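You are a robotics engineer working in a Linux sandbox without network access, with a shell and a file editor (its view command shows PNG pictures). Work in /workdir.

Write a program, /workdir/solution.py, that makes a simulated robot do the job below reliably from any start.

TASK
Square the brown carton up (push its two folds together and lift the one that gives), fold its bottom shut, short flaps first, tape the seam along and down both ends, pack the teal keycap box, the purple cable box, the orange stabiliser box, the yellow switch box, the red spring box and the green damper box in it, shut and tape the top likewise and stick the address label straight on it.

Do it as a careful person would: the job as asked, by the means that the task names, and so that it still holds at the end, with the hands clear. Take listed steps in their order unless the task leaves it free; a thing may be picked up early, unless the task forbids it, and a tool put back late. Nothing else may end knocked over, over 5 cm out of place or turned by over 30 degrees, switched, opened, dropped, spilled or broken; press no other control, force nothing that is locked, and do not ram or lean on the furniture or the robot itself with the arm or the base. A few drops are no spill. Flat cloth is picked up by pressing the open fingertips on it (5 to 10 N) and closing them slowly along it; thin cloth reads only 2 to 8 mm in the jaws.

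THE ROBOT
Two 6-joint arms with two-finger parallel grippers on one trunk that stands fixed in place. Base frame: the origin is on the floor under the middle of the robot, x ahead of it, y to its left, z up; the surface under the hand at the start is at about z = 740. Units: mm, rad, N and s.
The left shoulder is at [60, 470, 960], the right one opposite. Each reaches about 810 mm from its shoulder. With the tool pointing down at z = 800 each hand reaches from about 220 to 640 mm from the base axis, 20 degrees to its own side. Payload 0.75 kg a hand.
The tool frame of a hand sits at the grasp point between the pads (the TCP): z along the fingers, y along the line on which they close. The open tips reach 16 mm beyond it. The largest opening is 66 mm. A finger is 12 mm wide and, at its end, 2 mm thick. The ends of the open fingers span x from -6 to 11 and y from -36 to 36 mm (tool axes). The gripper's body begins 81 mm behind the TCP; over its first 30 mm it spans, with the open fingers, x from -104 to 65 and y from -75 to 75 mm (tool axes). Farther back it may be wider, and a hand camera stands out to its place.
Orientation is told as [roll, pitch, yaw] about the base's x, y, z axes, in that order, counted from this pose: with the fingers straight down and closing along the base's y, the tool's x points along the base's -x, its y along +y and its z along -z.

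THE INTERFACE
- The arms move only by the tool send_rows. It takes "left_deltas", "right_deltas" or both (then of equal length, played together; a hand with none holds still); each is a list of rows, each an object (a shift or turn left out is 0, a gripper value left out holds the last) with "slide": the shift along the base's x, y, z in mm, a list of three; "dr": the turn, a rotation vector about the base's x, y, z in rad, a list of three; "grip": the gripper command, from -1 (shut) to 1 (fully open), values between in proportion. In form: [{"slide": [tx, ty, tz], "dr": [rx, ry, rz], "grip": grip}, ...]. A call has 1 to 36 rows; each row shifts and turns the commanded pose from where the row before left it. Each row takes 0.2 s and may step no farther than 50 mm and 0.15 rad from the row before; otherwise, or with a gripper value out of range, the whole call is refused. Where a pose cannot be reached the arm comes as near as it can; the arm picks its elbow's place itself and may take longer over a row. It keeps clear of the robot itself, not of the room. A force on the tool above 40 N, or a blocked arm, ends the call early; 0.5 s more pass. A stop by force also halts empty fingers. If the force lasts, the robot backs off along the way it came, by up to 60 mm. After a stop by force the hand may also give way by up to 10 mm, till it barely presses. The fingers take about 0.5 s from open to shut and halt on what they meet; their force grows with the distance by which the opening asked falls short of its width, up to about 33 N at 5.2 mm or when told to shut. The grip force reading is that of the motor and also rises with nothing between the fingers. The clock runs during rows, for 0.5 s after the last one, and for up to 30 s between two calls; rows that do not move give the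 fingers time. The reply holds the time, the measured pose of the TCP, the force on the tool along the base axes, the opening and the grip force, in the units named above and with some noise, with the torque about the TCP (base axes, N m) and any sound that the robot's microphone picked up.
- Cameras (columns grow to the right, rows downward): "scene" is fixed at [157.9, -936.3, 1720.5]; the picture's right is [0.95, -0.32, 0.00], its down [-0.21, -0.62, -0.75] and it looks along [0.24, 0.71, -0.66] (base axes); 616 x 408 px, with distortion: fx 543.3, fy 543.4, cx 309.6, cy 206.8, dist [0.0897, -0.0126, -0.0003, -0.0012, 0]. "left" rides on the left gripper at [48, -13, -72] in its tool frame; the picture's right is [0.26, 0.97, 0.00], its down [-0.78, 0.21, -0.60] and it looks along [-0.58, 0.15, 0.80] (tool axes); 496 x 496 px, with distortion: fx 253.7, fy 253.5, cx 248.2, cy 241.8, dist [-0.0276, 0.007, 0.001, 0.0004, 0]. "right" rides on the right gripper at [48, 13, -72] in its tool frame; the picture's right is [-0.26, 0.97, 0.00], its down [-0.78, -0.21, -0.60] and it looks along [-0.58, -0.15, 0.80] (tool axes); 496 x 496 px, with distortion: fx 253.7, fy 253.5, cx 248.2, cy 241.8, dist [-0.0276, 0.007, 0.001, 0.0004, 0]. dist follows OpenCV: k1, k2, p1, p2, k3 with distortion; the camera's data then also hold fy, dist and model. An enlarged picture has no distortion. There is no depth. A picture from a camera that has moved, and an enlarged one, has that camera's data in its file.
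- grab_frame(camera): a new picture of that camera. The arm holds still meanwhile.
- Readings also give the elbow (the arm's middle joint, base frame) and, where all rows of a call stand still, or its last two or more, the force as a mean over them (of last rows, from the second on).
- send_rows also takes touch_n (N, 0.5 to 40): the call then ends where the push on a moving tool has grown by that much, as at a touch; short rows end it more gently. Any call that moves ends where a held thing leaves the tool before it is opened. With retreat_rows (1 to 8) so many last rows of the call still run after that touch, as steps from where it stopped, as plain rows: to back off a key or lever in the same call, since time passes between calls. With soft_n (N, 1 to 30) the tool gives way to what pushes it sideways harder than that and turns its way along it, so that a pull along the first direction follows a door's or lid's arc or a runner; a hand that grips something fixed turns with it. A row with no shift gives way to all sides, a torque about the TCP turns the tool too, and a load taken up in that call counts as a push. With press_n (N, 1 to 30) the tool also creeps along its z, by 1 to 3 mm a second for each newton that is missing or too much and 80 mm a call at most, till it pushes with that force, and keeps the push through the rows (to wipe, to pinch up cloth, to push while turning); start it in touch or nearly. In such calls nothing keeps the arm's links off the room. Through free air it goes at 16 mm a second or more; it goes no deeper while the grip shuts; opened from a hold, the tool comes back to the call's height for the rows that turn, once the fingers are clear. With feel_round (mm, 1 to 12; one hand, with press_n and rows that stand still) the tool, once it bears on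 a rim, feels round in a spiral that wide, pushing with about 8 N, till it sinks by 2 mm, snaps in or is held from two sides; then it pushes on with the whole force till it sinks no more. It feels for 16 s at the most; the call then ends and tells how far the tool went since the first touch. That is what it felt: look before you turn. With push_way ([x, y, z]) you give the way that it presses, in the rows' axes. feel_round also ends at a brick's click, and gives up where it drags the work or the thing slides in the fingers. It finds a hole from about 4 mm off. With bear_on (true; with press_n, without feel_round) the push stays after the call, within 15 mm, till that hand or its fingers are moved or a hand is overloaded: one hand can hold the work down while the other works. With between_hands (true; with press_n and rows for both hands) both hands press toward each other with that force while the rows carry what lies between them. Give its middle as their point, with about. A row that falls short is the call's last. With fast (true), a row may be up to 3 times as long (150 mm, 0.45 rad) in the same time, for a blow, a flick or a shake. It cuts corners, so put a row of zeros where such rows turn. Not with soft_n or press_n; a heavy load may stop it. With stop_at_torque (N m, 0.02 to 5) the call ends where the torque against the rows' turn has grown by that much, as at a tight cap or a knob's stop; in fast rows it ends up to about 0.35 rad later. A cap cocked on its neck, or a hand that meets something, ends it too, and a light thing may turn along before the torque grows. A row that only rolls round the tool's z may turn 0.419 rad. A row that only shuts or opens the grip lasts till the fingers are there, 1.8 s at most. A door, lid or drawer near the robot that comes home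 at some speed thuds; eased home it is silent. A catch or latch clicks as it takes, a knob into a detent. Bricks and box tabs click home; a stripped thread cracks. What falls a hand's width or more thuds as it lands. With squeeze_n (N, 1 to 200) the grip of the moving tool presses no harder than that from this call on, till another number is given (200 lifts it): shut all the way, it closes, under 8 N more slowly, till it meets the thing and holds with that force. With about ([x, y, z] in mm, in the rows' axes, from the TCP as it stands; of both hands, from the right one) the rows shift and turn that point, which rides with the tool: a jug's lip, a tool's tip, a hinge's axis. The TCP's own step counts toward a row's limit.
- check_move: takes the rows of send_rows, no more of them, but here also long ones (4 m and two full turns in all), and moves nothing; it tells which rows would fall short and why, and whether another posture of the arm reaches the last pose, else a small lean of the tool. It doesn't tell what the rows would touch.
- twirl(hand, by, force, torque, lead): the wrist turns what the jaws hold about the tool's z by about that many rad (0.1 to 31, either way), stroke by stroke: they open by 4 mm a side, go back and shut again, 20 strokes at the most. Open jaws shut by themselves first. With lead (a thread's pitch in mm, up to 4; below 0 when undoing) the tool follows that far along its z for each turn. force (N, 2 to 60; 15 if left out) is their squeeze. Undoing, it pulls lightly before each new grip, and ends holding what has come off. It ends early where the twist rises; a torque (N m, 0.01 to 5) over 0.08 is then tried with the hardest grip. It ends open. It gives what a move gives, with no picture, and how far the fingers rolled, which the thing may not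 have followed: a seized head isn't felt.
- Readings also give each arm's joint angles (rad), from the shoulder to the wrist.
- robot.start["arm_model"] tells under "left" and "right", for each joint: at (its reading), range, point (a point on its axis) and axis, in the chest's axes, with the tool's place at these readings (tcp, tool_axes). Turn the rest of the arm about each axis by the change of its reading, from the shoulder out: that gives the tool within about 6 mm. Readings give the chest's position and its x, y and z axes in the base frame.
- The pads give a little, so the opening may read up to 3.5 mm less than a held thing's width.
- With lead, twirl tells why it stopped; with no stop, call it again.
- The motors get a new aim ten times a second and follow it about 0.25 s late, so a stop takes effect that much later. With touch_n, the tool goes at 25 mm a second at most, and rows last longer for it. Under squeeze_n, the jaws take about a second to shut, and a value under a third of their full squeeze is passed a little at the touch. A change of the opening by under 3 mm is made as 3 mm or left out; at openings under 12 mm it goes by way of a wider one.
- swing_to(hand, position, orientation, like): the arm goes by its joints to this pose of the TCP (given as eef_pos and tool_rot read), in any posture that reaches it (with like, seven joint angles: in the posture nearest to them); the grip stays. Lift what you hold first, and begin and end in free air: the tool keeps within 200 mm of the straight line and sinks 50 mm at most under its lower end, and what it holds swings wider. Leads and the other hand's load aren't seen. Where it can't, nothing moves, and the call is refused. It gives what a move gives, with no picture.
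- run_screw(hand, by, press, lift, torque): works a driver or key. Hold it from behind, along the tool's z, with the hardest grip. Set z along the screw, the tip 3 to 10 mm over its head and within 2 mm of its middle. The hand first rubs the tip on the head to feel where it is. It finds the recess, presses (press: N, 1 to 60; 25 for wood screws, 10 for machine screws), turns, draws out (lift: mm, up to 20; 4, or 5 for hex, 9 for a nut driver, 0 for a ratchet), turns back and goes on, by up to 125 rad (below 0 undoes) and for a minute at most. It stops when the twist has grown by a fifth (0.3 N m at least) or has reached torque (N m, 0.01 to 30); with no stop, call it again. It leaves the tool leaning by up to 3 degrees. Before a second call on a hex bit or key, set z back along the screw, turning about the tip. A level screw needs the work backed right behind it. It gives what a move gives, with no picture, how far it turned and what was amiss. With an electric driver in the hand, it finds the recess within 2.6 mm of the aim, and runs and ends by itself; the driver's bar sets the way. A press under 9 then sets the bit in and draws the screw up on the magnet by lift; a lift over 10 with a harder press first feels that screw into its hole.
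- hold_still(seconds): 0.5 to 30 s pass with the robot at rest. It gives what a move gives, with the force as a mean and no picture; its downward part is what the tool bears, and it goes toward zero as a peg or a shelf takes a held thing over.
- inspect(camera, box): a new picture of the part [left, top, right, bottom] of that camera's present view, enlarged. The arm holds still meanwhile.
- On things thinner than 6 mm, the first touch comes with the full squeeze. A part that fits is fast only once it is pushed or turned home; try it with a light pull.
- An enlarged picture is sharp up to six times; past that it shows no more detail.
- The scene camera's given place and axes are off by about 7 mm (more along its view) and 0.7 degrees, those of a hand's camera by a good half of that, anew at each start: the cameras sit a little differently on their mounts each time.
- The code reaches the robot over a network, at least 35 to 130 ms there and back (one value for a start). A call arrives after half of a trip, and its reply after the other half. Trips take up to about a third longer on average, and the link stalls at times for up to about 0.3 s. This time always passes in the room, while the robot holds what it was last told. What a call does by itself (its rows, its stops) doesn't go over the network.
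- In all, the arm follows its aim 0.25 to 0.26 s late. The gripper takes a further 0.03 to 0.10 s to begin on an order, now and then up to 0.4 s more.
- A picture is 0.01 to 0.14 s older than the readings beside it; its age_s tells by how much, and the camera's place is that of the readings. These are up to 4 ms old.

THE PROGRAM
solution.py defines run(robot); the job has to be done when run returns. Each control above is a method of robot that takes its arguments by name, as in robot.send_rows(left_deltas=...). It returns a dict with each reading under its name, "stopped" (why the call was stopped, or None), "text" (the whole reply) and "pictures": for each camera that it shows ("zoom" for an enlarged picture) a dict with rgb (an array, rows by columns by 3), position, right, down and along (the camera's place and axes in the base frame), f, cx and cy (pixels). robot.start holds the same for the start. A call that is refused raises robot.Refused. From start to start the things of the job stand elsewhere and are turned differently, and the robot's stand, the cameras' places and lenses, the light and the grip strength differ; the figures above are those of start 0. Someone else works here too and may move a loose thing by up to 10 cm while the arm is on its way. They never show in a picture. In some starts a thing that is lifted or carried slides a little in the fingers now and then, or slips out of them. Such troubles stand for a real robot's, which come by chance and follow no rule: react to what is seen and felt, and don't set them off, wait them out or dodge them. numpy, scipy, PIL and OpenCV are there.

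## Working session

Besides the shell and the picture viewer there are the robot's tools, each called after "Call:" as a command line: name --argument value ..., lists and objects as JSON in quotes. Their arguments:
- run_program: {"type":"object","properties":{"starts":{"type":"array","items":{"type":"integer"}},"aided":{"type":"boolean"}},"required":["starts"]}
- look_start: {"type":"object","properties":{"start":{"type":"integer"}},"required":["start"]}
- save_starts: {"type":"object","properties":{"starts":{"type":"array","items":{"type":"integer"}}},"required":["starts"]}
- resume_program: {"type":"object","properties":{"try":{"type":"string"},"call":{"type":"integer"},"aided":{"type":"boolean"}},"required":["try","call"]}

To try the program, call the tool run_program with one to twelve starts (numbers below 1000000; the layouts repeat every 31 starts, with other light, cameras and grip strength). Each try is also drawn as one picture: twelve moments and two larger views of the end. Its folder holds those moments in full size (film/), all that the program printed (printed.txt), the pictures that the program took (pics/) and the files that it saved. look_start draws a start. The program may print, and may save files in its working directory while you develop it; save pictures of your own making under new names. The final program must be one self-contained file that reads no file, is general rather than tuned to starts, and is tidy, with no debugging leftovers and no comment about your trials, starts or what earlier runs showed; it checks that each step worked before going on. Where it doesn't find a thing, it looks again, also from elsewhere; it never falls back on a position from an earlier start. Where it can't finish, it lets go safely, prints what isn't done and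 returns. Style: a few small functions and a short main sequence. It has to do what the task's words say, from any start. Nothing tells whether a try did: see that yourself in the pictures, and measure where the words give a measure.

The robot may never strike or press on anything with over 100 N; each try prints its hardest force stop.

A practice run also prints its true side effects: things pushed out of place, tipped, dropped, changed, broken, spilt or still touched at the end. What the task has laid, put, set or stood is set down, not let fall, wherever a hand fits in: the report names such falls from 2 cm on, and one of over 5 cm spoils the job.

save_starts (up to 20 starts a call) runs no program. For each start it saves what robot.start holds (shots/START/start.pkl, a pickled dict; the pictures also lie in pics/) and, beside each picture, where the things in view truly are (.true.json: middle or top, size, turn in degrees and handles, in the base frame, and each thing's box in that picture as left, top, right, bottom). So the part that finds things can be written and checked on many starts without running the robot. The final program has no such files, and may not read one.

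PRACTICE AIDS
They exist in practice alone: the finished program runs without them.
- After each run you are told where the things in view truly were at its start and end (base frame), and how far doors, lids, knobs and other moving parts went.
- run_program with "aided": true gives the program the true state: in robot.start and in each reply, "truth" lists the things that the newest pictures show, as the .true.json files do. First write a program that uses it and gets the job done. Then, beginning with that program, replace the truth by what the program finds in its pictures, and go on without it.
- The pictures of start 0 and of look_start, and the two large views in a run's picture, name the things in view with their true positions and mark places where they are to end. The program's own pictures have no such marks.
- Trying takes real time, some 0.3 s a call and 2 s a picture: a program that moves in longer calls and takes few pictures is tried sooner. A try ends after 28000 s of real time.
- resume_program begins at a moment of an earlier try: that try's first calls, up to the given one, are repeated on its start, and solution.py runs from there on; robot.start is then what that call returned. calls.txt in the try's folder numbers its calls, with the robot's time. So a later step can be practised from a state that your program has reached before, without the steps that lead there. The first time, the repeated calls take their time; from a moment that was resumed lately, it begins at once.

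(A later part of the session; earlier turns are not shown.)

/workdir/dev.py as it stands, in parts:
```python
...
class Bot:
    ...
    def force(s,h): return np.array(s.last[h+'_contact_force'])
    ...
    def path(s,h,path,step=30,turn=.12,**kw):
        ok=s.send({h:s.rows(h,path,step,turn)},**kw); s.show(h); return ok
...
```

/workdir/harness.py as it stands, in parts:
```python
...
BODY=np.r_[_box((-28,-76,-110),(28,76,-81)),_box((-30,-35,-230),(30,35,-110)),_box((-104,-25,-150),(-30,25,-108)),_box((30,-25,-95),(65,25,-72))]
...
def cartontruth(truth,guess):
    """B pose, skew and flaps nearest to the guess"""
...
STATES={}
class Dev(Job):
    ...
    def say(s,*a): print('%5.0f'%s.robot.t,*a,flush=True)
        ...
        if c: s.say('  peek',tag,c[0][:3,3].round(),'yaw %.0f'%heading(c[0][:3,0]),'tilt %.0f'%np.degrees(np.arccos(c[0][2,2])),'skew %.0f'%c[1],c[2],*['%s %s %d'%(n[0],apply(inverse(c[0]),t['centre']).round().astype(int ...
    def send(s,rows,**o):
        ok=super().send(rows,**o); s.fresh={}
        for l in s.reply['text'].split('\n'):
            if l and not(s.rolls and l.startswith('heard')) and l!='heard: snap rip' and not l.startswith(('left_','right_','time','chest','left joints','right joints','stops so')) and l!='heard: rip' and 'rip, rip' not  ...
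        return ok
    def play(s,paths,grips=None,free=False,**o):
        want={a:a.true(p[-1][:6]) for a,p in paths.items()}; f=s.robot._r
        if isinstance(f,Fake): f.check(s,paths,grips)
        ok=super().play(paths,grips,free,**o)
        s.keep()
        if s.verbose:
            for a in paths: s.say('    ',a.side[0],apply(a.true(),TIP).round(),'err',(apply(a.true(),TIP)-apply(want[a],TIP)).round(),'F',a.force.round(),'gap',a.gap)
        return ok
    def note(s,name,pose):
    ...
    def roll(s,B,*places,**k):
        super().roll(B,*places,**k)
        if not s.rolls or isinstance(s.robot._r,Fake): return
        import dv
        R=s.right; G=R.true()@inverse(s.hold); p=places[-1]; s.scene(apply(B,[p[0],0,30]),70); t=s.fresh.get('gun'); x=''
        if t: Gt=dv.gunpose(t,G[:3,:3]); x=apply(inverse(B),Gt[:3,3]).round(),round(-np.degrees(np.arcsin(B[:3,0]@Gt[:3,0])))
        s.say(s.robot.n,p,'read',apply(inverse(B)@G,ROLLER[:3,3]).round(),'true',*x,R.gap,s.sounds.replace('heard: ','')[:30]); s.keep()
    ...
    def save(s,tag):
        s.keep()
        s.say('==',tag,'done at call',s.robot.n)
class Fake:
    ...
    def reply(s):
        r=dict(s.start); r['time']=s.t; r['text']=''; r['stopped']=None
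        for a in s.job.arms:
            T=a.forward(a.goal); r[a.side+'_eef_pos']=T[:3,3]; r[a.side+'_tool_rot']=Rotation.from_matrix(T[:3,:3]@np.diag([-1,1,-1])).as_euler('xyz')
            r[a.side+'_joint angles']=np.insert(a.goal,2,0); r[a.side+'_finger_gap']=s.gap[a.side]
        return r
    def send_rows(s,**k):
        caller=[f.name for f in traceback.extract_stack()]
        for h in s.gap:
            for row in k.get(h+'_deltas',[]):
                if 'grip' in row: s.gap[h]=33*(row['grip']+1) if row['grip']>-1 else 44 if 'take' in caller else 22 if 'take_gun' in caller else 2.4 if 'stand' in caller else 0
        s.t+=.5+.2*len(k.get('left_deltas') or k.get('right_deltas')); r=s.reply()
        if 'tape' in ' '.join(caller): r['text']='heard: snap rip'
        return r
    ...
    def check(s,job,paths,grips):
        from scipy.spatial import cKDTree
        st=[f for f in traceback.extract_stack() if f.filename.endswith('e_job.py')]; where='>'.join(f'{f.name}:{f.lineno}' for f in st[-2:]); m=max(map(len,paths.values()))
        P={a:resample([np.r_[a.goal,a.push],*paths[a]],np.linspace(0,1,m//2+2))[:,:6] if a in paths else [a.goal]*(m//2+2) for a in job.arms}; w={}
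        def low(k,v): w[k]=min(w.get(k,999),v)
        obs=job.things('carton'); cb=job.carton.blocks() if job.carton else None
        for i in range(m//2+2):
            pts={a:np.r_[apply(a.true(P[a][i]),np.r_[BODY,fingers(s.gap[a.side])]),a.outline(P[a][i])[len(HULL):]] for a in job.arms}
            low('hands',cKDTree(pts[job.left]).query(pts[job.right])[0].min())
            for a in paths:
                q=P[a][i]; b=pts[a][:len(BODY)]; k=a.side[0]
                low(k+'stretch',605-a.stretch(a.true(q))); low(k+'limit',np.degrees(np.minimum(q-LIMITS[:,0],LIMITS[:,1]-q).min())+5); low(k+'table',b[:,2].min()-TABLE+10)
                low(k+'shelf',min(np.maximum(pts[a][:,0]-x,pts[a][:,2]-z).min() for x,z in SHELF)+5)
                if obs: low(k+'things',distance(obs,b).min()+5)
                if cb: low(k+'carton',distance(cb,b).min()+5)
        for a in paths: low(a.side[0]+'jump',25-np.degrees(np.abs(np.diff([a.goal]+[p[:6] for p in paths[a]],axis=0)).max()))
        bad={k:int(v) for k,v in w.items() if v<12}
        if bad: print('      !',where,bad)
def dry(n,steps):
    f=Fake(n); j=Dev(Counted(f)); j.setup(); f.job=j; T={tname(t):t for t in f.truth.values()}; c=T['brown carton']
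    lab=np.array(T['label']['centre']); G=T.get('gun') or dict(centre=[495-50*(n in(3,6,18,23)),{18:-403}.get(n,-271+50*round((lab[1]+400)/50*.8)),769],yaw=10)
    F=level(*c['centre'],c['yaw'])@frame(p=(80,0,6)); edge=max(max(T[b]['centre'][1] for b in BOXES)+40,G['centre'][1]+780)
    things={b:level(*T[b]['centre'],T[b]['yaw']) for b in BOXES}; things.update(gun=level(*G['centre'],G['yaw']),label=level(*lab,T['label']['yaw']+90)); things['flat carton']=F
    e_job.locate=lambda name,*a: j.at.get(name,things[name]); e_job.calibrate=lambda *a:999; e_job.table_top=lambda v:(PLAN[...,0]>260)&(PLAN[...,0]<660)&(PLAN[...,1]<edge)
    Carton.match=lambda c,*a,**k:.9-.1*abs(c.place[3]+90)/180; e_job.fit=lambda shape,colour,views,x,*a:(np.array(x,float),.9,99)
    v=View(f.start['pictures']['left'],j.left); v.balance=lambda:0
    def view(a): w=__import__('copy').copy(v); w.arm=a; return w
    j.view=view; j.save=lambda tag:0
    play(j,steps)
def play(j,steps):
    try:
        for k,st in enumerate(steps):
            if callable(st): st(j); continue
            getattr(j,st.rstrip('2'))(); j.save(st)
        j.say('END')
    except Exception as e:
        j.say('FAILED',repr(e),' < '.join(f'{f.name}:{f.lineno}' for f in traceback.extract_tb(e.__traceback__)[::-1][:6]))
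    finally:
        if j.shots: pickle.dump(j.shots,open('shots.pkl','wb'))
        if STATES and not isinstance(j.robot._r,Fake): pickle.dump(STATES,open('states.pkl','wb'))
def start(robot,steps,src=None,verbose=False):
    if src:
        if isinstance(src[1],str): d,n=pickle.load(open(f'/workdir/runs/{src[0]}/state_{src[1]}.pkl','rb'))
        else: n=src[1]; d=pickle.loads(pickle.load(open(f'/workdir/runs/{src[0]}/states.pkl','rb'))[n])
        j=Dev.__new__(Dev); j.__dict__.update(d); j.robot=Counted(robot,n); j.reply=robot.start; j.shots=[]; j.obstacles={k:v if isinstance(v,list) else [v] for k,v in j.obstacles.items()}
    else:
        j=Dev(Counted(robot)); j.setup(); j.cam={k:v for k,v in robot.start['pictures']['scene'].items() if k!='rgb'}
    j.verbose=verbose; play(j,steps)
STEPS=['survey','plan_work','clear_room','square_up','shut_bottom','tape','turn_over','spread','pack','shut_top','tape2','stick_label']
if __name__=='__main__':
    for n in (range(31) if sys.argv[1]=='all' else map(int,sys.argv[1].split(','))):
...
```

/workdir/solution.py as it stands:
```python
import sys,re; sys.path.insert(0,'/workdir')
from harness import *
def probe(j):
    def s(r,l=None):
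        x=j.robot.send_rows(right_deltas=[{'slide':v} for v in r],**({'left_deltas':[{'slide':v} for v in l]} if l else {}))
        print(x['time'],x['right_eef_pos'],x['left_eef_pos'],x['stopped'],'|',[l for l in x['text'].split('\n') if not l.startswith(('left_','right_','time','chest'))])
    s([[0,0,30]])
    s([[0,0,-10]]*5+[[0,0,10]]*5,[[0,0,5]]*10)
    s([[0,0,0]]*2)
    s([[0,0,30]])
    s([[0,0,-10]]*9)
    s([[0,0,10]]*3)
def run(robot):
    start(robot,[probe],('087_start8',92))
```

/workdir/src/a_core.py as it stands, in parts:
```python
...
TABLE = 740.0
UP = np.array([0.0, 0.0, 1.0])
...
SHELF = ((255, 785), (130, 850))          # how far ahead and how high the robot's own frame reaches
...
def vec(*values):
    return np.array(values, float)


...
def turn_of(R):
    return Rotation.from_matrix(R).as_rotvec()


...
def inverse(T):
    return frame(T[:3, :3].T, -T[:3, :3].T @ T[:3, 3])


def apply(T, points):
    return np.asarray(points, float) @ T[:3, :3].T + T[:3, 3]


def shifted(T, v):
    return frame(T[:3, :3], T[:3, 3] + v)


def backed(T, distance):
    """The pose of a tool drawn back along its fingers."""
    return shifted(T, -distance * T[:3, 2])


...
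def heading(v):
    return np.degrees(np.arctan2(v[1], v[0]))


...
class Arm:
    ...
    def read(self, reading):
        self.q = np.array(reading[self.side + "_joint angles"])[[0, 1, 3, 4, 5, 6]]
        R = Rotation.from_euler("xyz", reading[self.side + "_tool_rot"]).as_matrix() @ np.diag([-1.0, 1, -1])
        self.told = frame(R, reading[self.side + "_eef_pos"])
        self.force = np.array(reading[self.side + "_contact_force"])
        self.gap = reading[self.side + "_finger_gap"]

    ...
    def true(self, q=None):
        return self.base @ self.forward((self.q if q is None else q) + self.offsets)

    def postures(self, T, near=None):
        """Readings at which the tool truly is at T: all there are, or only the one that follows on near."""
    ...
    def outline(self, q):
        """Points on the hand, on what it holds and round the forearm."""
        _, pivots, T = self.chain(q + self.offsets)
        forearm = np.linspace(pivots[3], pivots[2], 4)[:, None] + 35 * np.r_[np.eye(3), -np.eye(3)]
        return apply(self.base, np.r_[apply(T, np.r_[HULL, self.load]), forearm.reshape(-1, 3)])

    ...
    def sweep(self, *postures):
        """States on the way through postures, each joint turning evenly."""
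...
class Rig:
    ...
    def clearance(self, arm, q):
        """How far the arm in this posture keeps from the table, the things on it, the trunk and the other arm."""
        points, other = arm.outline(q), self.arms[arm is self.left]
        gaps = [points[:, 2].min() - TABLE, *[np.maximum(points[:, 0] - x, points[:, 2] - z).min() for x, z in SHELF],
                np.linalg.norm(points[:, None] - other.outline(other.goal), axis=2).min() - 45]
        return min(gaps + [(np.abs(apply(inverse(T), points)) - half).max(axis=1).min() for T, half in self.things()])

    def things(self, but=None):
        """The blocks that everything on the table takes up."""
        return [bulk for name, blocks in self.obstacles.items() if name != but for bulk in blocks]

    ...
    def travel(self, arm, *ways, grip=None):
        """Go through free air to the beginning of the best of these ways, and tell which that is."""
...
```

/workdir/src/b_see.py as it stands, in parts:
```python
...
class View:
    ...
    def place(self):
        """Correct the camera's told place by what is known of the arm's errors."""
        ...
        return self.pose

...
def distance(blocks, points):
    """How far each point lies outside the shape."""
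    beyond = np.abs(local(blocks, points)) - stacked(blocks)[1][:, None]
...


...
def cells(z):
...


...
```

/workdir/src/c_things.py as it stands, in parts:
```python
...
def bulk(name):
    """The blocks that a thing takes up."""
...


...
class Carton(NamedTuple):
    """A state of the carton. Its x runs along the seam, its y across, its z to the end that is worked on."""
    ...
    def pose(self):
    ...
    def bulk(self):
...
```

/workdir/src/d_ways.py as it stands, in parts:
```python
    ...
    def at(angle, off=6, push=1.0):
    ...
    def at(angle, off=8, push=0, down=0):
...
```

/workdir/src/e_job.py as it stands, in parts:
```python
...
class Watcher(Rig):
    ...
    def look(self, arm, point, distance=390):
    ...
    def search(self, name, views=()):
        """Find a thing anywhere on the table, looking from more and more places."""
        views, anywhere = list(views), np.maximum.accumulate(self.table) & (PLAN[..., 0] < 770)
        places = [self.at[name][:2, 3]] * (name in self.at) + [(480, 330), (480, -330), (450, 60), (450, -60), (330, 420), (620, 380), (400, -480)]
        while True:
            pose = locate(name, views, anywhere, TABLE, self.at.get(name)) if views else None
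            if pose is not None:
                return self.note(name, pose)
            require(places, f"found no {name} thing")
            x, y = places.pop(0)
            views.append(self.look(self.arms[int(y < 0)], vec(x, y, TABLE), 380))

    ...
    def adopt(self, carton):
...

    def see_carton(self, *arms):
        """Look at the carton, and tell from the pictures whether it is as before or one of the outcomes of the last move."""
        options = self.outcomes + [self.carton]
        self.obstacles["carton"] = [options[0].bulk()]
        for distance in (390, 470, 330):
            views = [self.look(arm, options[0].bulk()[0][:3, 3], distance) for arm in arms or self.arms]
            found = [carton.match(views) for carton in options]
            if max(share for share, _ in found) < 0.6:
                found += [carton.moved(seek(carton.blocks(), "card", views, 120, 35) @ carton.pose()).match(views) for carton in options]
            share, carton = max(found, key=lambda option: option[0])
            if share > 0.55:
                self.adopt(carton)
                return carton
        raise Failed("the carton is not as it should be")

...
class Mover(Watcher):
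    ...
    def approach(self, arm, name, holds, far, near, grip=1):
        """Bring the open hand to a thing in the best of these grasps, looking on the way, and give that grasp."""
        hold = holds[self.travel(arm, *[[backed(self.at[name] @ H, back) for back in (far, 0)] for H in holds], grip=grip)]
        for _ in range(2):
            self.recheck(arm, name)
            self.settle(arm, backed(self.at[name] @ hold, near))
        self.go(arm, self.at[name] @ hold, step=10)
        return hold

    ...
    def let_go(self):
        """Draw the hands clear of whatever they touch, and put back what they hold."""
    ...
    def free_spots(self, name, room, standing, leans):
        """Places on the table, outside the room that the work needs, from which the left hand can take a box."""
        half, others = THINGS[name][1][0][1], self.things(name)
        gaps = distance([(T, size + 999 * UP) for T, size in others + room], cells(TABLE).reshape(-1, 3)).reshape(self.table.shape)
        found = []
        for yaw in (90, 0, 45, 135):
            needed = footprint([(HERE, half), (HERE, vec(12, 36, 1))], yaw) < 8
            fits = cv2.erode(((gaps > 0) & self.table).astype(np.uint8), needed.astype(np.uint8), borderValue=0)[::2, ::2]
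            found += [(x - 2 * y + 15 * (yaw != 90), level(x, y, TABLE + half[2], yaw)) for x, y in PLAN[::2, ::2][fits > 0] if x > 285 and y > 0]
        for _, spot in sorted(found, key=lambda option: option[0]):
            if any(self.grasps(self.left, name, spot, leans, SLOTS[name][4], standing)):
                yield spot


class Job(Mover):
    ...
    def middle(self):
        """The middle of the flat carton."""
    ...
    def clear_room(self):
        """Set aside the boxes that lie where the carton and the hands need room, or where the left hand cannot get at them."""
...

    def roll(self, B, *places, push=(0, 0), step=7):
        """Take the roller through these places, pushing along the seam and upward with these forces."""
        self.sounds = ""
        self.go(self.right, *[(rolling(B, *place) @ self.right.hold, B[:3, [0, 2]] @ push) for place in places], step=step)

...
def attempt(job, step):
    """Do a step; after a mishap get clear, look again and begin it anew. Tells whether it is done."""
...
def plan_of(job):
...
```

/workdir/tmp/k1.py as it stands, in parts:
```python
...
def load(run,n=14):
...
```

```bash
cd /workdir; cp harness.py tmp/harness_v1.py; python3 - <<'EOF'
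s=open('harness.py').read()
a=s.index("    def send(s,rows,**o):"); b=s.index("    def play(s,paths")
s=s[:a]+'''    def send(s,rows,**o):
        try: super().send(rows,**o)
        finally:
            s.fresh={}
            for l in s.reply['text'].split('\\n'):
                if l and not(s.rolls and l.startswith('heard')) and l not in('heard: snap rip','heard: rip') and not l.startswith(('left_','right_','time','chest','left joints','right joints','stops so')) and 'rip, rip' not in l: s.say('   >>',s.robot.n,l[:130])
'''+s[b:]
s=s.replace("def play(s,paths,grips=None,free=False,**o):","def play(s,paths,grips=None,free=False):").replace("ok=super().play(paths,grips,free,**o)","super().play(paths,grips,free)").replace("""a.force.round(),'gap',a.gap)
        return ok""","""a.force.round(),'gap',a.gap)""")
a=s.index("    def see_carton("); b=s.index("    def roll(")
s=s[:a]+'''    def see_carton(s,*arms):
        if isinstance(s.robot._r,Fake):
            c=(s.outcomes+[s.carton])[0]; s.obstacles['carton']=[c.bulk()]
            for a in arms or s.arms: s.look(a,c.bulk()[0][:3,3])
            s.adopt(c); return c
        n=len(s.shots); old=Carton.match; shares=[]
        def m(c,*a,**kw): r=old(c,*a,**kw); shares.append(r[0]); return r
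        Carton.match=m
        try: return super().see_carton(*arms)
        finally:
            Carton.match=old; c=s.carton; B=c.pose(); T={t['name']:t for x in s.shots[n:] for t in x['truth'] or []}; g=cartontruth(T.values(),B)
            s.say('  carton',c.place.round(),'skew %.0f'%c.skew,c.flaps.round(),np.round(shares,2).tolist(),*(['| err',B[:3,3]-g[0][:3,3],np.degrees(turn_of(B[:3,:3]@g[0][:3,:3].T)),'skew %.0f'%g[1],g[2]] if g else []))
    def seat(s,arm):
        hold=arm.hold; super().seat(arm); H=arm.hold; d=H[:3,3]-hold[:3,3]; a=np.degrees(turn_of(H[:3,:3]@hold[:3,:3].T))
        if s.verbose or H is hold or np.abs(d).max()>6 or np.abs(a).max()>6: s.say('  seat',arm.holds,d.round(),a.round())
'''+s[b:]
s=s.replace("G=R.true()@inverse(s.hold)","G=R.true()@inverse(R.hold)")
s=s.replace("44 if 'take' in caller else 22 if 'take_gun' in caller else","(22 if 'tape' in caller else 44) if 'take' in caller else")
s=s.replace("Carton.match=lambda c,*a,**k:.9-.1*abs(c.place[3]+90)/180;","Carton.match=lambda c,*a,**k:(.9-.1*abs((c.place[3]+270)%360-180)/180,c);")
a=s.index("def play(j,steps):"); b=s.index("def start(robot")
s=s[:a]+'''def where(e): return ' < '.join(f'{f.name}:{f.lineno}' for f in traceback.extract_tb(e.__traceback__)[::-1] if f.filename.endswith('e_job.py'))
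def logged(j,f):
    def g():
        try: return f()
        except (Failed,j.robot.Refused) as e: j.say('MISHAP at call',j.robot.n,where(e)); raise
    return g
def play(j,steps):
    """steps: numbers in the plan, or functions of the job"""
    try:
        plan=plan_of(j); recover=j.recover
        for st in steps:
            if callable(st): st(j); continue
            if st>=len(plan): break
            name,step=plan[st]
            class J: robot=j.robot; recover=staticmethod(logged(j,j.recover))
            if not attempt(J,logged(j,step)):
                j.say('GAVE UP',name)
                with suppress(Failed): j.let_go()
                return
            j.save('%d %s'%(st,name))
        j.say('END')
    except Exception as e:
        j.say('CRASH',repr(e),' < '.join(f'{f.name}:{f.lineno}' for f in traceback.extract_tb(e.__traceback__)[::-1][:6]))
    finally:
        if j.shots: pickle.dump(j.shots,open('shots.pkl','wb'))
        if STATES and not isinstance(j.robot._r,Fake): pickle.dump(STATES,open('states.pkl','wb'))
'''+s[b:]
a=s.index("        if isinstance(src[1],str)"); b=s.index("        j=Dev.__new__")
s=s[:a]+"        n=src[1]; d=pickle.loads(pickle.load(open(f'/workdir/runs/{src[0]}/states.pkl','rb'))[n])\n"+s[b:]
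s=s.replace("; j.obstacles={k:v if isinstance(v,list) else [v] for k,v in j.obstacles.items()}","")
a=s.index("STEPS=["); b=s.index("if __name__")
s=s[:a]+"STEPS=list(range(40))\n"+s[b:]
open('harness.py','w').write(s)
EOF
time python3 harness.py 0,8
```

```text
--- start 0
   22 CRASH KeyError('teal') search:66 < survey:52 < g:155 < attempt:509 < play:167
--- start 8
   22 CRASH KeyError('teal') search:66 < survey:52 < g:155 < attempt:509 < play:167
real	0m1.370s
user	0m1.174s
sys	0m0.139s
```

```bash
cd /workdir; python3 - <<'EOF'
s=open('src/e_job.py').read()
s=s.replace("""        places = [self.at[name][:2, 3]] * (name in self.at) + [(480, 330), (480, -330), (450, 60), (450, -60), (330, 420), (620, 380), (400, -480)]
""","""        places = ([self.at[name][:2, 3]] if name in self.at else []) + SEARCH
""")
s=s.replace("""REST = ""","""SEARCH = [(480, 330), (480, -330), (450, 60), (450, -60), (330, 420), (620, 380), (400, -480)]
REST = """,1)
open('src/e_job.py','w').write(s)
EOF
time python3 harness.py 0,8
```

```text
--- start 0
      ! stand_up:331>stand:323 {'rjump': 3}
      ! fold:339>perform:118 {'lcarton': 3, 'rcarton': 3}
      ! fold_short_flaps:345>fold:341 {'lcarton': 3, 'rcarton': 3}
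      ! turn_over:425>move_carton:419 {'rlimit': 7, 'rshelf': 10}
      ! pack:440>put:153 {'lcarton': 9}
      ! pack:440>put:157 {'lcarton': 9}
      ! take:139>approach:133 {'llimit': 11}
      ! carry:198>take:143 {'llimit': 11}
      ! pack:440>put:153 {'lcarton': 9}
      ! pack:440>put:157 {'lcarton': 9}
      ! pack:440>put:152 {'lcarton': 10}
      ! pack:440>put:153 {'lcarton': 10}
      ! pack:440>put:157 {'lcarton': 10}
      ! take:139>approach:133 {'llimit': 11}
      ! carry:198>take:143 {'llimit': 11}
      ! take:139>approach:133 {'lshelf': 10}
      ! shut_top:448>perform:118 {'llimit': 7, 'lcarton': 3, 'rcarton': 9}
      ! attempt:510>shut_top:450 {'llimit': 7, 'lcarton': 3}
      ! shut_top:454>perform:118 {'lcarton': 3}
      ! shut_top:458>perform:118 {'rcarton': 3}
      ! attempt:510>shut_top:460 {'lcarton': 4, 'rcarton': 4}
      ! attempt:510>tape:390 {'lshelf': 11}
      ! attempt:510>tape:398 {'lshelf': 11}
      ! tape:405>roll:356 {'rshelf': -4}
      ! cut_tape:370>roll:356 {'rshelf': -7}
      ! cut_tape:372>roll:356 {'rshelf': -7}
  914 MISHAP at call 300 require:15 < smooth_label:500
Mishap: the label does not lie straight on the carton
  948 MISHAP at call 309 require:15 < smooth_label:500
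Mishap: the label does not lie straight on the carton
  979 MISHAP at call 317 require:15 < smooth_label:500
Mishap: the label does not lie straight on the carton
 1010 MISHAP at call 325 require:15 < smooth_label:500
Mishap: the label does not lie straight on the carton
 1041 MISHAP at call 333 require:15 < smooth_label:500
Mishap: the label does not lie straight on the carton
 1072 MISHAP at call 341 require:15 < smooth_label:500
Mishap: the label does not lie straight on the carton
 1103 MISHAP at call 349 require:15 < smooth_label:500
Mishap: the label does not lie straight on the carton
 1103 GAVE UP smooth it down
--- start 8
      ! break_open:271>perform:118 {'rthings': -1}
      ! square_up:307>bend_over:291 {'lcarton': 3}
      ! square_up:307>bend_over:293 {'lcarton': 3}
      ! stand_up:331>stand:323 {'rjump': 3}
      ! fold:339>perform:118 {'lcarton': 3, 'rcarton': 3}
      ! fold_short_flaps:345>fold:341 {'lcarton': 3, 'rcarton': 3}
      ! take:139>approach:133 {'rshelf': -8}
      ! tape:381>take:143 {'rshelf': -5}
  341 MISHAP at call 115 put:148 < put_back:161 < tape:409
Mishap: the right arm finds no clear way
  341 MISHAP at call 115 put:148 < put_back:161 < let_go:176 < recover:221
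Mishap: the right arm finds no clear way
  341 MISHAP at call 115 put:148 < put_back:161 < let_go:176 < recover:221
Mishap: the right arm finds no clear way
  341 MISHAP at call 115 put:148 < put_back:161 < let_go:176 < recover:221
Mishap: the right arm finds no clear way
  341 MISHAP at call 115 put:148 < put_back:161 < let_go:176 < recover:221
Mishap: the right arm finds no clear way
  341 MISHAP at call 115 put:148 < put_back:161 < let_go:176 < recover:221
Mishap: the right arm finds no clear way
  341 MISHAP at call 115 put:148 < put_back:161 < let_go:176 < recover:221
Mishap: the right arm finds no clear way
  341 GAVE UP tape the bottom
real	0m31.704s
user	0m31.110s
sys	0m0.376s
```

```bash
cd /workdir; sed -i 's/e_job.locate=lambda name,\*a: j.at.get(name,things\[name\])/e_job.locate=lambda name,views,allowed,base=0,last=None: things[name] if last is None else last/' harness.py; cat > tmp/dbg.py <<'EOF'
import sys; sys.path.insert(0,'/workdir')
from harness import *
import harness
def dbg(j):
    old=j.way
    def way(arm,q):
        try: return old(arm,q)
        except Failed:
            print('gun',j.gun_place[:3,3],heading(j.gun_place[:3,0])); print(np.degrees(arm.goal),np.degrees(q),[j.clearance(arm,p) for p in (arm.goal,q)])
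            print([int(j.clearance(arm,s[:6])) for s in arm.sweep(q)]); print(arm.true(q)[:3,3], arm.true()[:3,3]); raise SystemExit
    j.way=way
dry(8,[dbg]+STEPS)
EOF
python3 tmp/dbg.py | tail -8
```

```text
      ! fold:339>perform:118 {'lcarton': 3, 'rcarton': 3}
      ! fold_short_flaps:345>fold:341 {'lcarton': 3, 'rcarton': 3}
      ! take:139>approach:133 {'rshelf': -8}
      ! tape:381>take:143 {'rshelf': -5}
gun [ 445. -171.  769.] 10.0
[102.6  41.3  34.9 -55.4  84.2  12.3] [ 51.8  16.8 128.2 -99.6  30.7 -48.5] [np.float64(56.67138851792916), np.float64(18.741127620239695)]
[25, 29, 33, 38, 42, 46, 48, 49, 48, 36, 16, -2, -8, -14, -9, -15, -17, -10, 18]
[ 403.6 -195.6  853. ] [  93.4  132.5 1112.7]
```

```bash
cd /workdir; cat > tmp/dbg.py <<'EOF'
import sys; sys.path.insert(0,'/workdir')
from harness import *
import harness
def parts(self,arm,q):
    points, other = arm.outline(q), self.arms[arm is self.left]
    g={'table':points[:, 2].min() - TABLE,'other':np.linalg.norm(points[:, None] - other.outline(other.goal), axis=2).min() - 45}
    for x,z in SHELF: g['shelf%d'%x]=np.maximum(points[:, 0] - x, points[:, 2] - z).min()
    for n,bl in self.obstacles.items(): g[n]=min((np.abs(apply(inverse(T), points)) - half).max(axis=1).min() for T,half in bl)
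    k=min(g,key=g.get); return k[:3]+'%d'%g[k]
def dbg(j):
    old=j.way
    def way(arm,q):
        try: return old(arm,q)
        except Failed:
            a=arm.goal
            def raised(p, share, waist=None):
                return np.r_[p[0] if waist is None else waist, p[1:3] + share * (vec(-0.45, 1.85) - p[1:3]), p[3:]]
            detours = [()] + [vias for share in (0.25, 0.5, 1.0) for vias in (
            (raised((a + q) / 2, share),), (raised(q, share),), (raised(a, share),), (raised(a, share), raised(q, share)))]
            detours.append((raised(a, 1), raised(a, 1, 0.2), raised(q, 1, 0.2), raised(q, 1)))
            for v in detours: print(' '.join(parts(j,arm,s[:6]) for s in arm.sweep(*v,q)[-16:]))
            print(j.carton.place,j.carton.bulk()[1])
            raise SystemExit
    j.way=way
dry(8,[dbg]+STEPS)
EOF
python3 tmp/dbg.py | tail -16; diff <(sed -n '/def tape/,/def turn_over/p' tmp/src_v1/e_job.py) /dev/null | head -80
```

```text
      ! tape:381>take:143 {'rshelf': -5}
car38 car42 car46 car48 car49 car48 car36 car16 car-2 car-8 car-14 car-9 car-15 car-17 car-10 lab18
car94 car106 car118 car128 car132 car112 car84 car57 car32 car22 car9 car7 car-1 car-17 car-4 lab18
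car94 car104 car112 car108 car94 car77 car60 car44 car43 car37 car43 car34 car6 car-3 car9 lab18
car79 car80 car81 car80 car79 car76 car65 car46 car22 car8 car3 car-1 car-4 car-20 car-7 lab18
car123 car129 car133 car127 car109 car89 car69 car51 car48 car40 car44 car34 car6 car-3 car9 lab18
car167 car183 car198 car202 car178 car154 car122 car91 car61 car47 car30 car22 car12 car-17 car-1 lab18
car171 car166 car154 car141 car128 car116 car104 car106 car86 car78 car57 car34 car6 car-3 car9 lab18
car109 car108 car107 car105 car101 car96 car83 car61 car35 car25 car13 car9 car1 car-21 car-2 lab18
car193 car185 car168 car152 car135 car120 car105 car106 car86 car78 car57 car34 car6 car-3 car9 lab18
car296 car273 car250 car227 car204 car175 car143 car112 car92 car76 car56 car42 car23 car-9 car5 lab18
car276 car252 car227 car202 car174 car146 car120 car106 car86 car78 car57 car34 car6 car-3 car9 lab18
car126 car119 car120 car120 car118 car113 car100 car79 car67 car55 car49 car34 car10 car-7 car6 lab18
car276 car252 car227 car202 car174 car146 car120 car106 car86 car78 car57 car34 car6 car-3 car9 lab18
car276 car252 car227 car202 car174 car146 car120 car106 car86 car78 car57 car34 car6 car-3 car9 lab18
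[358.2  24.7 869.  -22. ] [118.   83.  114.9]
1,52d0
<     def tape(self):
<         """Run the tape up the far end, along the seam and down the near end, and cut it."""
<         left, right, B = self.left, self.right, self.carton.pose()
<         self.take_gun()
<         self.see_gun()
<         B = self.see_carton(left, flaps=vec(8, 0.01, 8, 0.01))
<         way, aside = straddling(B)
<         self.travel(left, way + aside, grip=1)
<         self.settle(left, way[0][0])
<         self.go(left, *way[1:], step=8)
<         self.carton.flaps[[RIGHT, LEFT]] = 90
<         self.obstacles["carton"] = [self.carton.bulk()]
<         self.travel(right, [rolling(B, *place) @ self.hold for place in
<                             ((160, 95, 30), (160, 40, 15), (150, 5, 5), (115, 65, 15), (0, 65, 15), (-115, 65, 45), (-130, -10, 55), (-130, -10, 30))])
<         self.see_gun()
<         self.start_tape(B)
<         self.roll(B, (108, 63, 20), (-5, 63, 15), push=(0, -12))
<         self.go(left, *aside, step=12)
<         way, back = steadying(B)
<         self.travel(left, way, grip=-1)
<         self.go(left, *way[1:], step=10)
<         self.roll(B, (-105, 63, 45), push=(0, -12))
<         self.roll(B, (-130, 60, 52), push=(0, -6))
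<         self.roll(B, (-135, 36, 54))
<         self.roll(B, (-128, 36, 54), (-128, 3, 53), push=(12, -1), step=5)
<         self.cut_tape(B)
<         self.go(left, *back, free=True)
<         self.rest(left)
<         self.return_gun()
< 
<     def return_gun(self):
<         right = self.right
<         self.travel(right, [shifted(self.at["gun"] @ self.hold, lift * UP) for lift in (100, 0)])
<         self.see_gun()
<         T = self.at["gun"] @ self.hold
<         self.go(right, shifted(T, 25 * UP), free=True)
<         self.go(right, (T, -5 * UP), step=6)
<         right.carry()
<         self.grip(right, 1)
<         right.anchor()
<         self.go(right, backed(T, 70), shifted(backed(T, 70), 80 * UP), free=True)
<         self.note("gun", self.at["gun"])
< 
<     def move_carton(self, goal, over=False):
<         ways = {arm: clamping(arm, self.carton.pose(), goal, over) for arm in self.arms}
<         for arm, (way, back) in ways.items():
<             self.travel(arm, way + back, grip=0.7)
<         self.together({arm: way for arm, (way, _) in ways.items()}, 18)
<         self.together({arm: back for arm, (_, back) in ways.items()}, 8, free=True)
<         self.carton.place = vec(*goal[:3, 3], heading(goal[:3, 0]))
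< 
<     def turn_over(self):
```

```bash
cd /workdir; python3 - <<'EOF'
s=open('src/a_core.py').read()
old=s[s.index("        detours = [()] + [vias for share"):s.index("        detours.append((raised(a, 1)")]
new='''        def hoisted(p, share):
            return (arm.postures(shifted(arm.true(p), 330 * share * UP), p) or [p])[0]

        detours = [()] + [[lift(p, share) for p in vias] for share in (0.25, 0.5, 1.0) for lift in (raised, hoisted)
                          for vias in (((a + q) / 2,), (q,), (a,), (a, q))]
'''
s=s.replace(old,new)
open('src/a_core.py','w').write(s)
EOF
(python3 harness.py 0,1,2,3,4,5,6,7,8,9,10,11,12,13,14,15 > tmp/dryA.txt &  python3 harness.py 16,17,18,19,20,21,22,23,24,25,26,27,28,29,30 > tmp/dryB.txt; wait); cat tmp/dryA.txt tmp/dryB.txt | grep -v '^      !' | grep -v '^Mishap' | uniq -f1 | cut -c1-150
```

```text
--- start 0
  911 END
--- start 1
  903 END
--- start 2
  928 END
--- start 3
  922 END
--- start 4
  888 END
--- start 5
   42 MISHAP at call 18 carry:200 < clear_room:251
   48 MISHAP at call 20 carry:200 < clear_room:251
   50 MISHAP at call 22 carry:200 < clear_room:251
   53 MISHAP at call 24 carry:200 < clear_room:251
   55 MISHAP at call 26 carry:200 < clear_room:251
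   57 MISHAP at call 28 carry:200 < clear_room:251
   59 MISHAP at call 30 carry:200 < clear_room:251
   59 GAVE UP make room
--- start 6
  590 MISHAP at call 202 take:143 < carry:198 < pack:436 < <lambda>:522
  973 END
--- start 7
  912 END
--- start 8
  896 END
--- start 9
  922 END
--- start 10
  906 END
--- start 11
  864 END
--- start 12
  906 END
--- start 13
  865 END
--- start 14
  948 END
--- start 15
  919 END
--- start 16
  874 END
--- start 17
  877 END
--- start 18
  963 END
--- start 19
  918 END
--- start 20
  910 END
--- start 21
  896 END
--- start 22
  900 END
--- start 23
  949 END
--- start 24
  959 END
--- start 25
  990 END
--- start 26
  881 END
--- start 27
  877 END
--- start 28
  914 END
--- start 29
  856 END
--- start 30
  932 END
```

```bash
cd /workdir; grep -A12 'start 5$' tmp/dryA.txt | head -20; grep -B3 -A3 'MISHAP at call 202' tmp/dryA.txt; cat > tmp/dbg.py <<'EOF'
import sys; sys.path.insert(0,'/workdir')
from harness import *
import harness
def dbg(j):
    for n,T in j.at.items(): print(n,T[:3,3].round(),round(heading(T[:3,0])))
    print(j.middle()[:3,3],heading(j.middle()[:3,0]),j.flat[:3,3],j.slide, PLAN[j.table].max(0))
dry(5,[0,1,dbg,2,dbg]); 
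EOF
python3 tmp/dbg.py | head -14; cat tmp/dryA.txt tmp/dryB.txt | grep '^      !' | grep -E "': -[0-9]" | sed 's/{.*//' | sort | uniq -c | sort -rn | head -40
```

```text
--- start 5
   42 MISHAP at call 18 carry:200 < clear_room:251
Mishap: there is no room within reach for the purple box
   48 MISHAP at call 20 carry:200 < clear_room:251
Mishap: there is no room within reach for the purple box
   50 MISHAP at call 22 carry:200 < clear_room:251
Mishap: there is no room within reach for the purple box
   53 MISHAP at call 24 carry:200 < clear_room:251
Mishap: there is no room within reach for the purple box
   55 MISHAP at call 26 carry:200 < clear_room:251
Mishap: there is no room within reach for the purple box
   57 MISHAP at call 28 carry:200 < clear_room:251
Mishap: there is no room within reach for the purple box
      ! pack:440>put:153 {'lcarton': 9}
      ! pack:440>put:157 {'lcarton': 9}
      ! take:139>approach:132 {'ljump': 11}
  590 MISHAP at call 202 take:143 < carry:198 < pack:436 < <lambda>:522
Mishap: the left arm cannot reach [383. 424. 847.]
      ! take:139>approach:132 {'ljump': 11}
      ! carry:198>take:143 {'ljump': 0}
teal [361. 358. 758.] 1
purple [460. 324. 758.] -112
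orange [566. 410. 758.] 97
yellow [692. 445. 758.] 4
red [462. 434. 758.] 151
green [331. 439. 758.] 68
gun [ 495. -271.  769.] 10
label [ 524. -386.  815.] 0
[351.  54. 748.] -90.0 [400.   42.7 748. ] 65 [656. 508.]
   42 MISHAP at call 18 carry:200 < clear_room:251
Mishap: there is no room within reach for the purple box
   48 MISHAP at call 20 carry:200 < clear_room:251
Mishap: there is no room within reach for the purple box
   50 MISHAP at call 22 carry:200 < clear_room:251
     30       ! tape:405>roll:356 
     30       ! cut_tape:372>roll:356 
     30       ! cut_tape:370>roll:356 
     20       ! tape:381>take:143 
     20       ! take:139>approach:133 
     20       ! put_back:161>put:157 
     20       ! put_back:161>put:153 
      7       ! break_open:271>perform:118 
      2       ! put_back:161>put:152 
      1       ! square_up:305>break_open:275 Traceback (most recent call last):
  File "/workdir/harness.py", line 155, in g
    try: return f()
                ~^^
  File "/workdir/src/e_job.py", line 251, in clear_room
    self.carry(left, name, chain(*[self.free_spots(name, room, standing, leans) for leans in (LEANS[:1], LEANS[:25])]))
    ~~~~~~~~~~^^^^^^^^^^^^^^^^^^^^^^^^^^^^^^^^^^^^^^^^^^^^^^^^^^^^^^^^^^^^^^^^^^^^^^^^^^^^^^^^^^^^^^^^^^^^^^^^^^^^^^^^^
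  File "/workdir/src/e_job.py", line 200, in carry
    raise Failed(f"there is no room within reach for the {name} box")
a_core.Failed: there is no room within reach for the purple box

During handling of the above exception, another exception occurred:

Traceback (most recent call last):
  File "/workdir/harness.py", line 167, in play
    if not attempt(J,logged(j,step)):
           ~~~~~~~^^^^^^^^^^^^^^^^^^
  File "/workdir/src/e_job.py", line 510, in attempt
    step()
    ~~~~^^
  File "/workdir/harness.py", line 156, in g
    except (Failed,j.robot.Refused) as e: j.say('MISHAP at call',j.robot.n,where(e)); raise
                                          ~~~~~^^^^^^^^^^^^^^^^^^^^^^^^^^^^^^^^^^^^^
  File "/workdir/harness.py", line 37, in say
    def say(s,*a): print('%5.0f'%s.robot.t,*a,flush=True)
                   ~~~~~^^^^^^^^^^^^^^^^^^^^^^^^^^^^^^^^^
BrokenPipeError: [Errno 32] Broken pipe

During handling of the above exception, another exception occurred:

Traceback (most recent call last):
  File "/workdir/tmp/dbg.py", line 7, in <module>
    dry(5,[0,1,dbg,2,dbg]);
    ~~~^^^^^^^^^^^^^^^^^^^
  File "/workdir/harness.py", line 151, in dry
    play(j,steps)
    ~~~~^^^^^^^^^
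  File "/workdir/harness.py", line 174, in play
    j.say('CRASH',repr(e),' < '.join(f'{f.name}:{f.lineno}' for f in traceback.extract_tb(e.__traceback__)[::-1][:6]))
    ~~~~~^^^^^^^^^^^^^^^^^^^^^^^^^^^^^^^^^^^^^^^^^^^^^^^^^^^^^^^^^^^^^^^^^^^^^^^^^^^^^^^^^^^^^^^^^^^^^^^^^^^^^^^^^^^^^
  File "/workdir/harness.py", line 37, in say
    def say(s,*a): print('%5.0f'%s.robot.t,*a,flush=True)
                   ~~~~~^^^^^^^^^^^^^^^^^^^^^^^^^^^^^^^^^
BrokenPipeError: [Errno 32] Broken pipe
Exception ignored on flushing sys.stdout:
BrokenPipeError: [Errno 32] Broken pipe
```

```bash
cd /workdir; cat > tmp/dbg.py <<'EOF'
import sys; sys.path.insert(0,'/workdir')
from harness import *
import harness
def dbg(j):
    old=j.free_spots
    def fs(name,room,standing,leans):
        pts=cells(TABLE).reshape(-1,3)
        g=distance([(T, size + 999 * UP) for T, size in room],pts).reshape(j.table.shape)<0
        o=distance([(T, size + 999 * UP) for T, size in j.things()],pts).reshape(j.table.shape)<0
        im=np.zeros(j.table.shape+(3,),np.uint8); im[j.table]=200; im[g]=(150,150,255); im[o]=(0,0,0)
        im[np.abs(np.linalg.norm(PLAN-[60,470],axis=2)-590)<2]=(255,0,0)
        L=list(old(name,room,standing,leans)); print(name,len(leans),len(L))
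        for s in L: im[int((s[0,3]-160)/4),int((s[1,3]+760)/4)]=(0,200,0)
        cv2.imwrite('tmp/m.png',cv2.resize(im[::-1,::-1],None,fx=3,fy=3,interpolation=0))
        return L
    j.free_spots=fs
    try: j.clear_room()
    except Failed as e: print(e)
dry(5,[0,1,dbg]); 
EOF
python3 tmp/dbg.py | head -14; ls shots/5/pics
```

```text
teal 1 58
teal 25 58
purple 1 0
purple 25 0
there is no room within reach for the purple box
   42 END
000_left.json
000_left.png
000_left.true.json
000_right.json
000_right.png
000_right.true.json
000_scene.json
000_scene.png
000_scene.true.json
```

View /workdir/tmp/m.png

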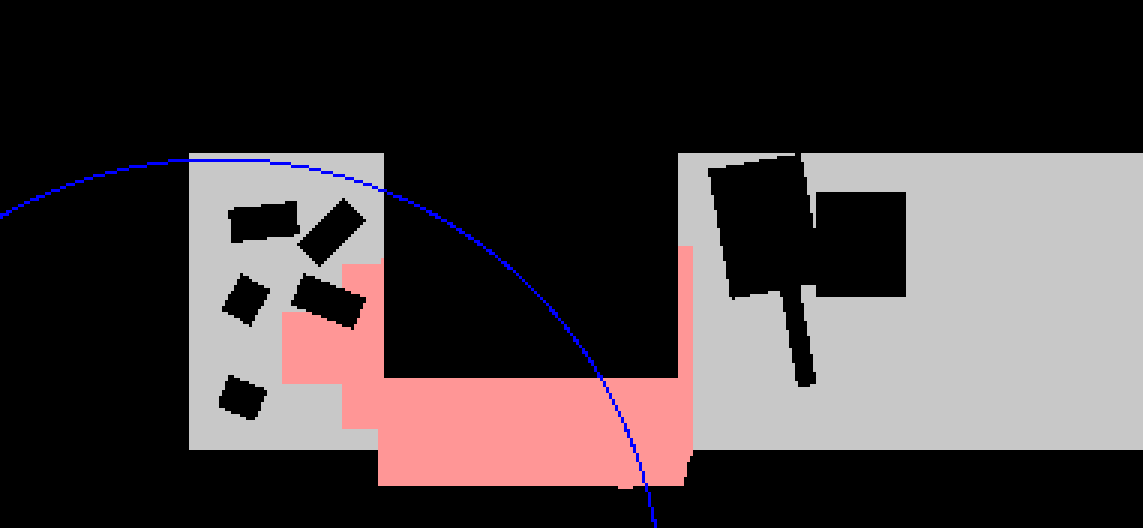

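```bash
cd /workdir; python3 - <<'EOF'
s=open('src/e_job.py').read()
s=s.replace("""        half, others = THINGS[name][1][0][1], self.things(name)
        gaps = distance([(T, size + 999 * UP) for T, size in others + room], cells(TABLE).reshape(-1, 3)).reshape(self.table.shape)
        found = []
""","""        half, found = THINGS[name][1][0][1], []
        gaps = distance(self.things(name) + room, cells(TABLE + 10).reshape(-1, 3)).reshape(self.table.shape)
""")
s=s.replace("""        hold = holds[self.travel(arm, *[[backed(self.at[name] @ H, back) for back in (far, 0)] for H in holds], grip=grip)]
""","""        ways = [[backed(T, far), T, shifted(T, (far + 15) * UP)] for T in self.at[name] @ np.array(holds)]
        hold = holds[self.travel(arm, *ways, grip=grip)]
""")
open('src/e_job.py','w').write(s)
s=open('harness.py').read()
s=s.replace("""                low(k+'shelf',min(np.maximum(pts[a][:,0]-x,pts[a][:,2]-z).min() for x,z in SHELF)+5)
""","""                g=np.min([np.maximum(pts[a][:,0]-x,pts[a][:,2]-z) for x,z in SHELF],axis=0); low(k+'shelf'+('' if g.argmin()<len(BODY)+168 else 'load' if g.argmin()<len(g)-24 else 'fore'),g.min()+5)
""")
open('harness.py','w').write(s)
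EOF
python3 harness.py 5,6,8 | grep -E "start|END|MISH|': -"; grep -B1 -h "break_open.*': -" tmp/dry?.txt | head -30
```

```text
--- start 5
      ! tape:405>roll:356 {'rshelfload': -4}
      ! cut_tape:370>roll:356 {'rshelfload': -7}
      ! cut_tape:372>roll:356 {'rshelfload': -7}
  888 END
--- start 6
      ! break_open:271>perform:118 {'rthings': -1}
      ! take:140>approach:134 {'rshelf': -7}
      ! tape:381>take:144 {'rshelf': -5}
      ! put_back:162>put:154 {'rshelf': -5}
      ! put_back:162>put:158 {'rshelf': -5}
      ! take:140>approach:134 {'rshelf': -7}
      ! tape:381>take:144 {'rshelf': -5}
      ! tape:405>roll:356 {'rshelfload': -4}
      ! cut_tape:370>roll:356 {'rshelfload': -7}
      ! cut_tape:372>roll:356 {'rshelfload': -7}
      ! put_back:162>put:154 {'rshelf': -5}
      ! put_back:162>put:158 {'rshelf': -5}
  948 END
--- start 8
      ! break_open:271>perform:118 {'rthings': -1}
      ! take:140>approach:134 {'rshelf': -8}
      ! tape:381>take:144 {'rshelf': -5}
      ! put_back:162>put:154 {'rshelf': -5}
      ! put_back:162>put:158 {'rshelf': -5}
      ! take:140>approach:134 {'rshelf': -8}
      ! tape:381>take:144 {'rshelf': -5}
      ! tape:405>roll:356 {'rshelfload': -4}
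      ! cut_tape:370>roll:356 {'rshelfload': -7}
      ! cut_tape:372>roll:356 {'rshelfload': -7}
      ! put_back:162>put:154 {'rshelf': -5}
      ! put_back:162>put:158 {'rshelf': -5}
  896 END
--- start 2
      ! break_open:271>perform:118 {'rthings': -1}
--
--- start 3
      ! break_open:271>perform:118 {'lthings': 1, 'rthings': -1}
--
--- start 6
      ! break_open:271>perform:118 {'rthings': -1}
--
--- start 8
      ! break_open:271>perform:118 {'rthings': -1}
--
      ! carry:198>take:143 {'rlimit': 9}
      ! break_open:271>perform:118 {'rthings': -2}
--
--- start 23
      ! break_open:271>perform:118 {'rthings': -1}
--
      ! attempt:510>survey:45 {'rstretch': 3}
      ! break_open:271>perform:118 {'lthings': -5}
      ! square_up:305>break_open:275 {'lthings': -5}
```

```bash
cd /workdir; cat > dev_solution.py <<'EOF'
import sys; sys.path.insert(0,'/workdir')
from harness import *
def run(robot): start(robot, STEPS)
EOF
cp dev_solution.py solution.py
```

```text
(no output)
```

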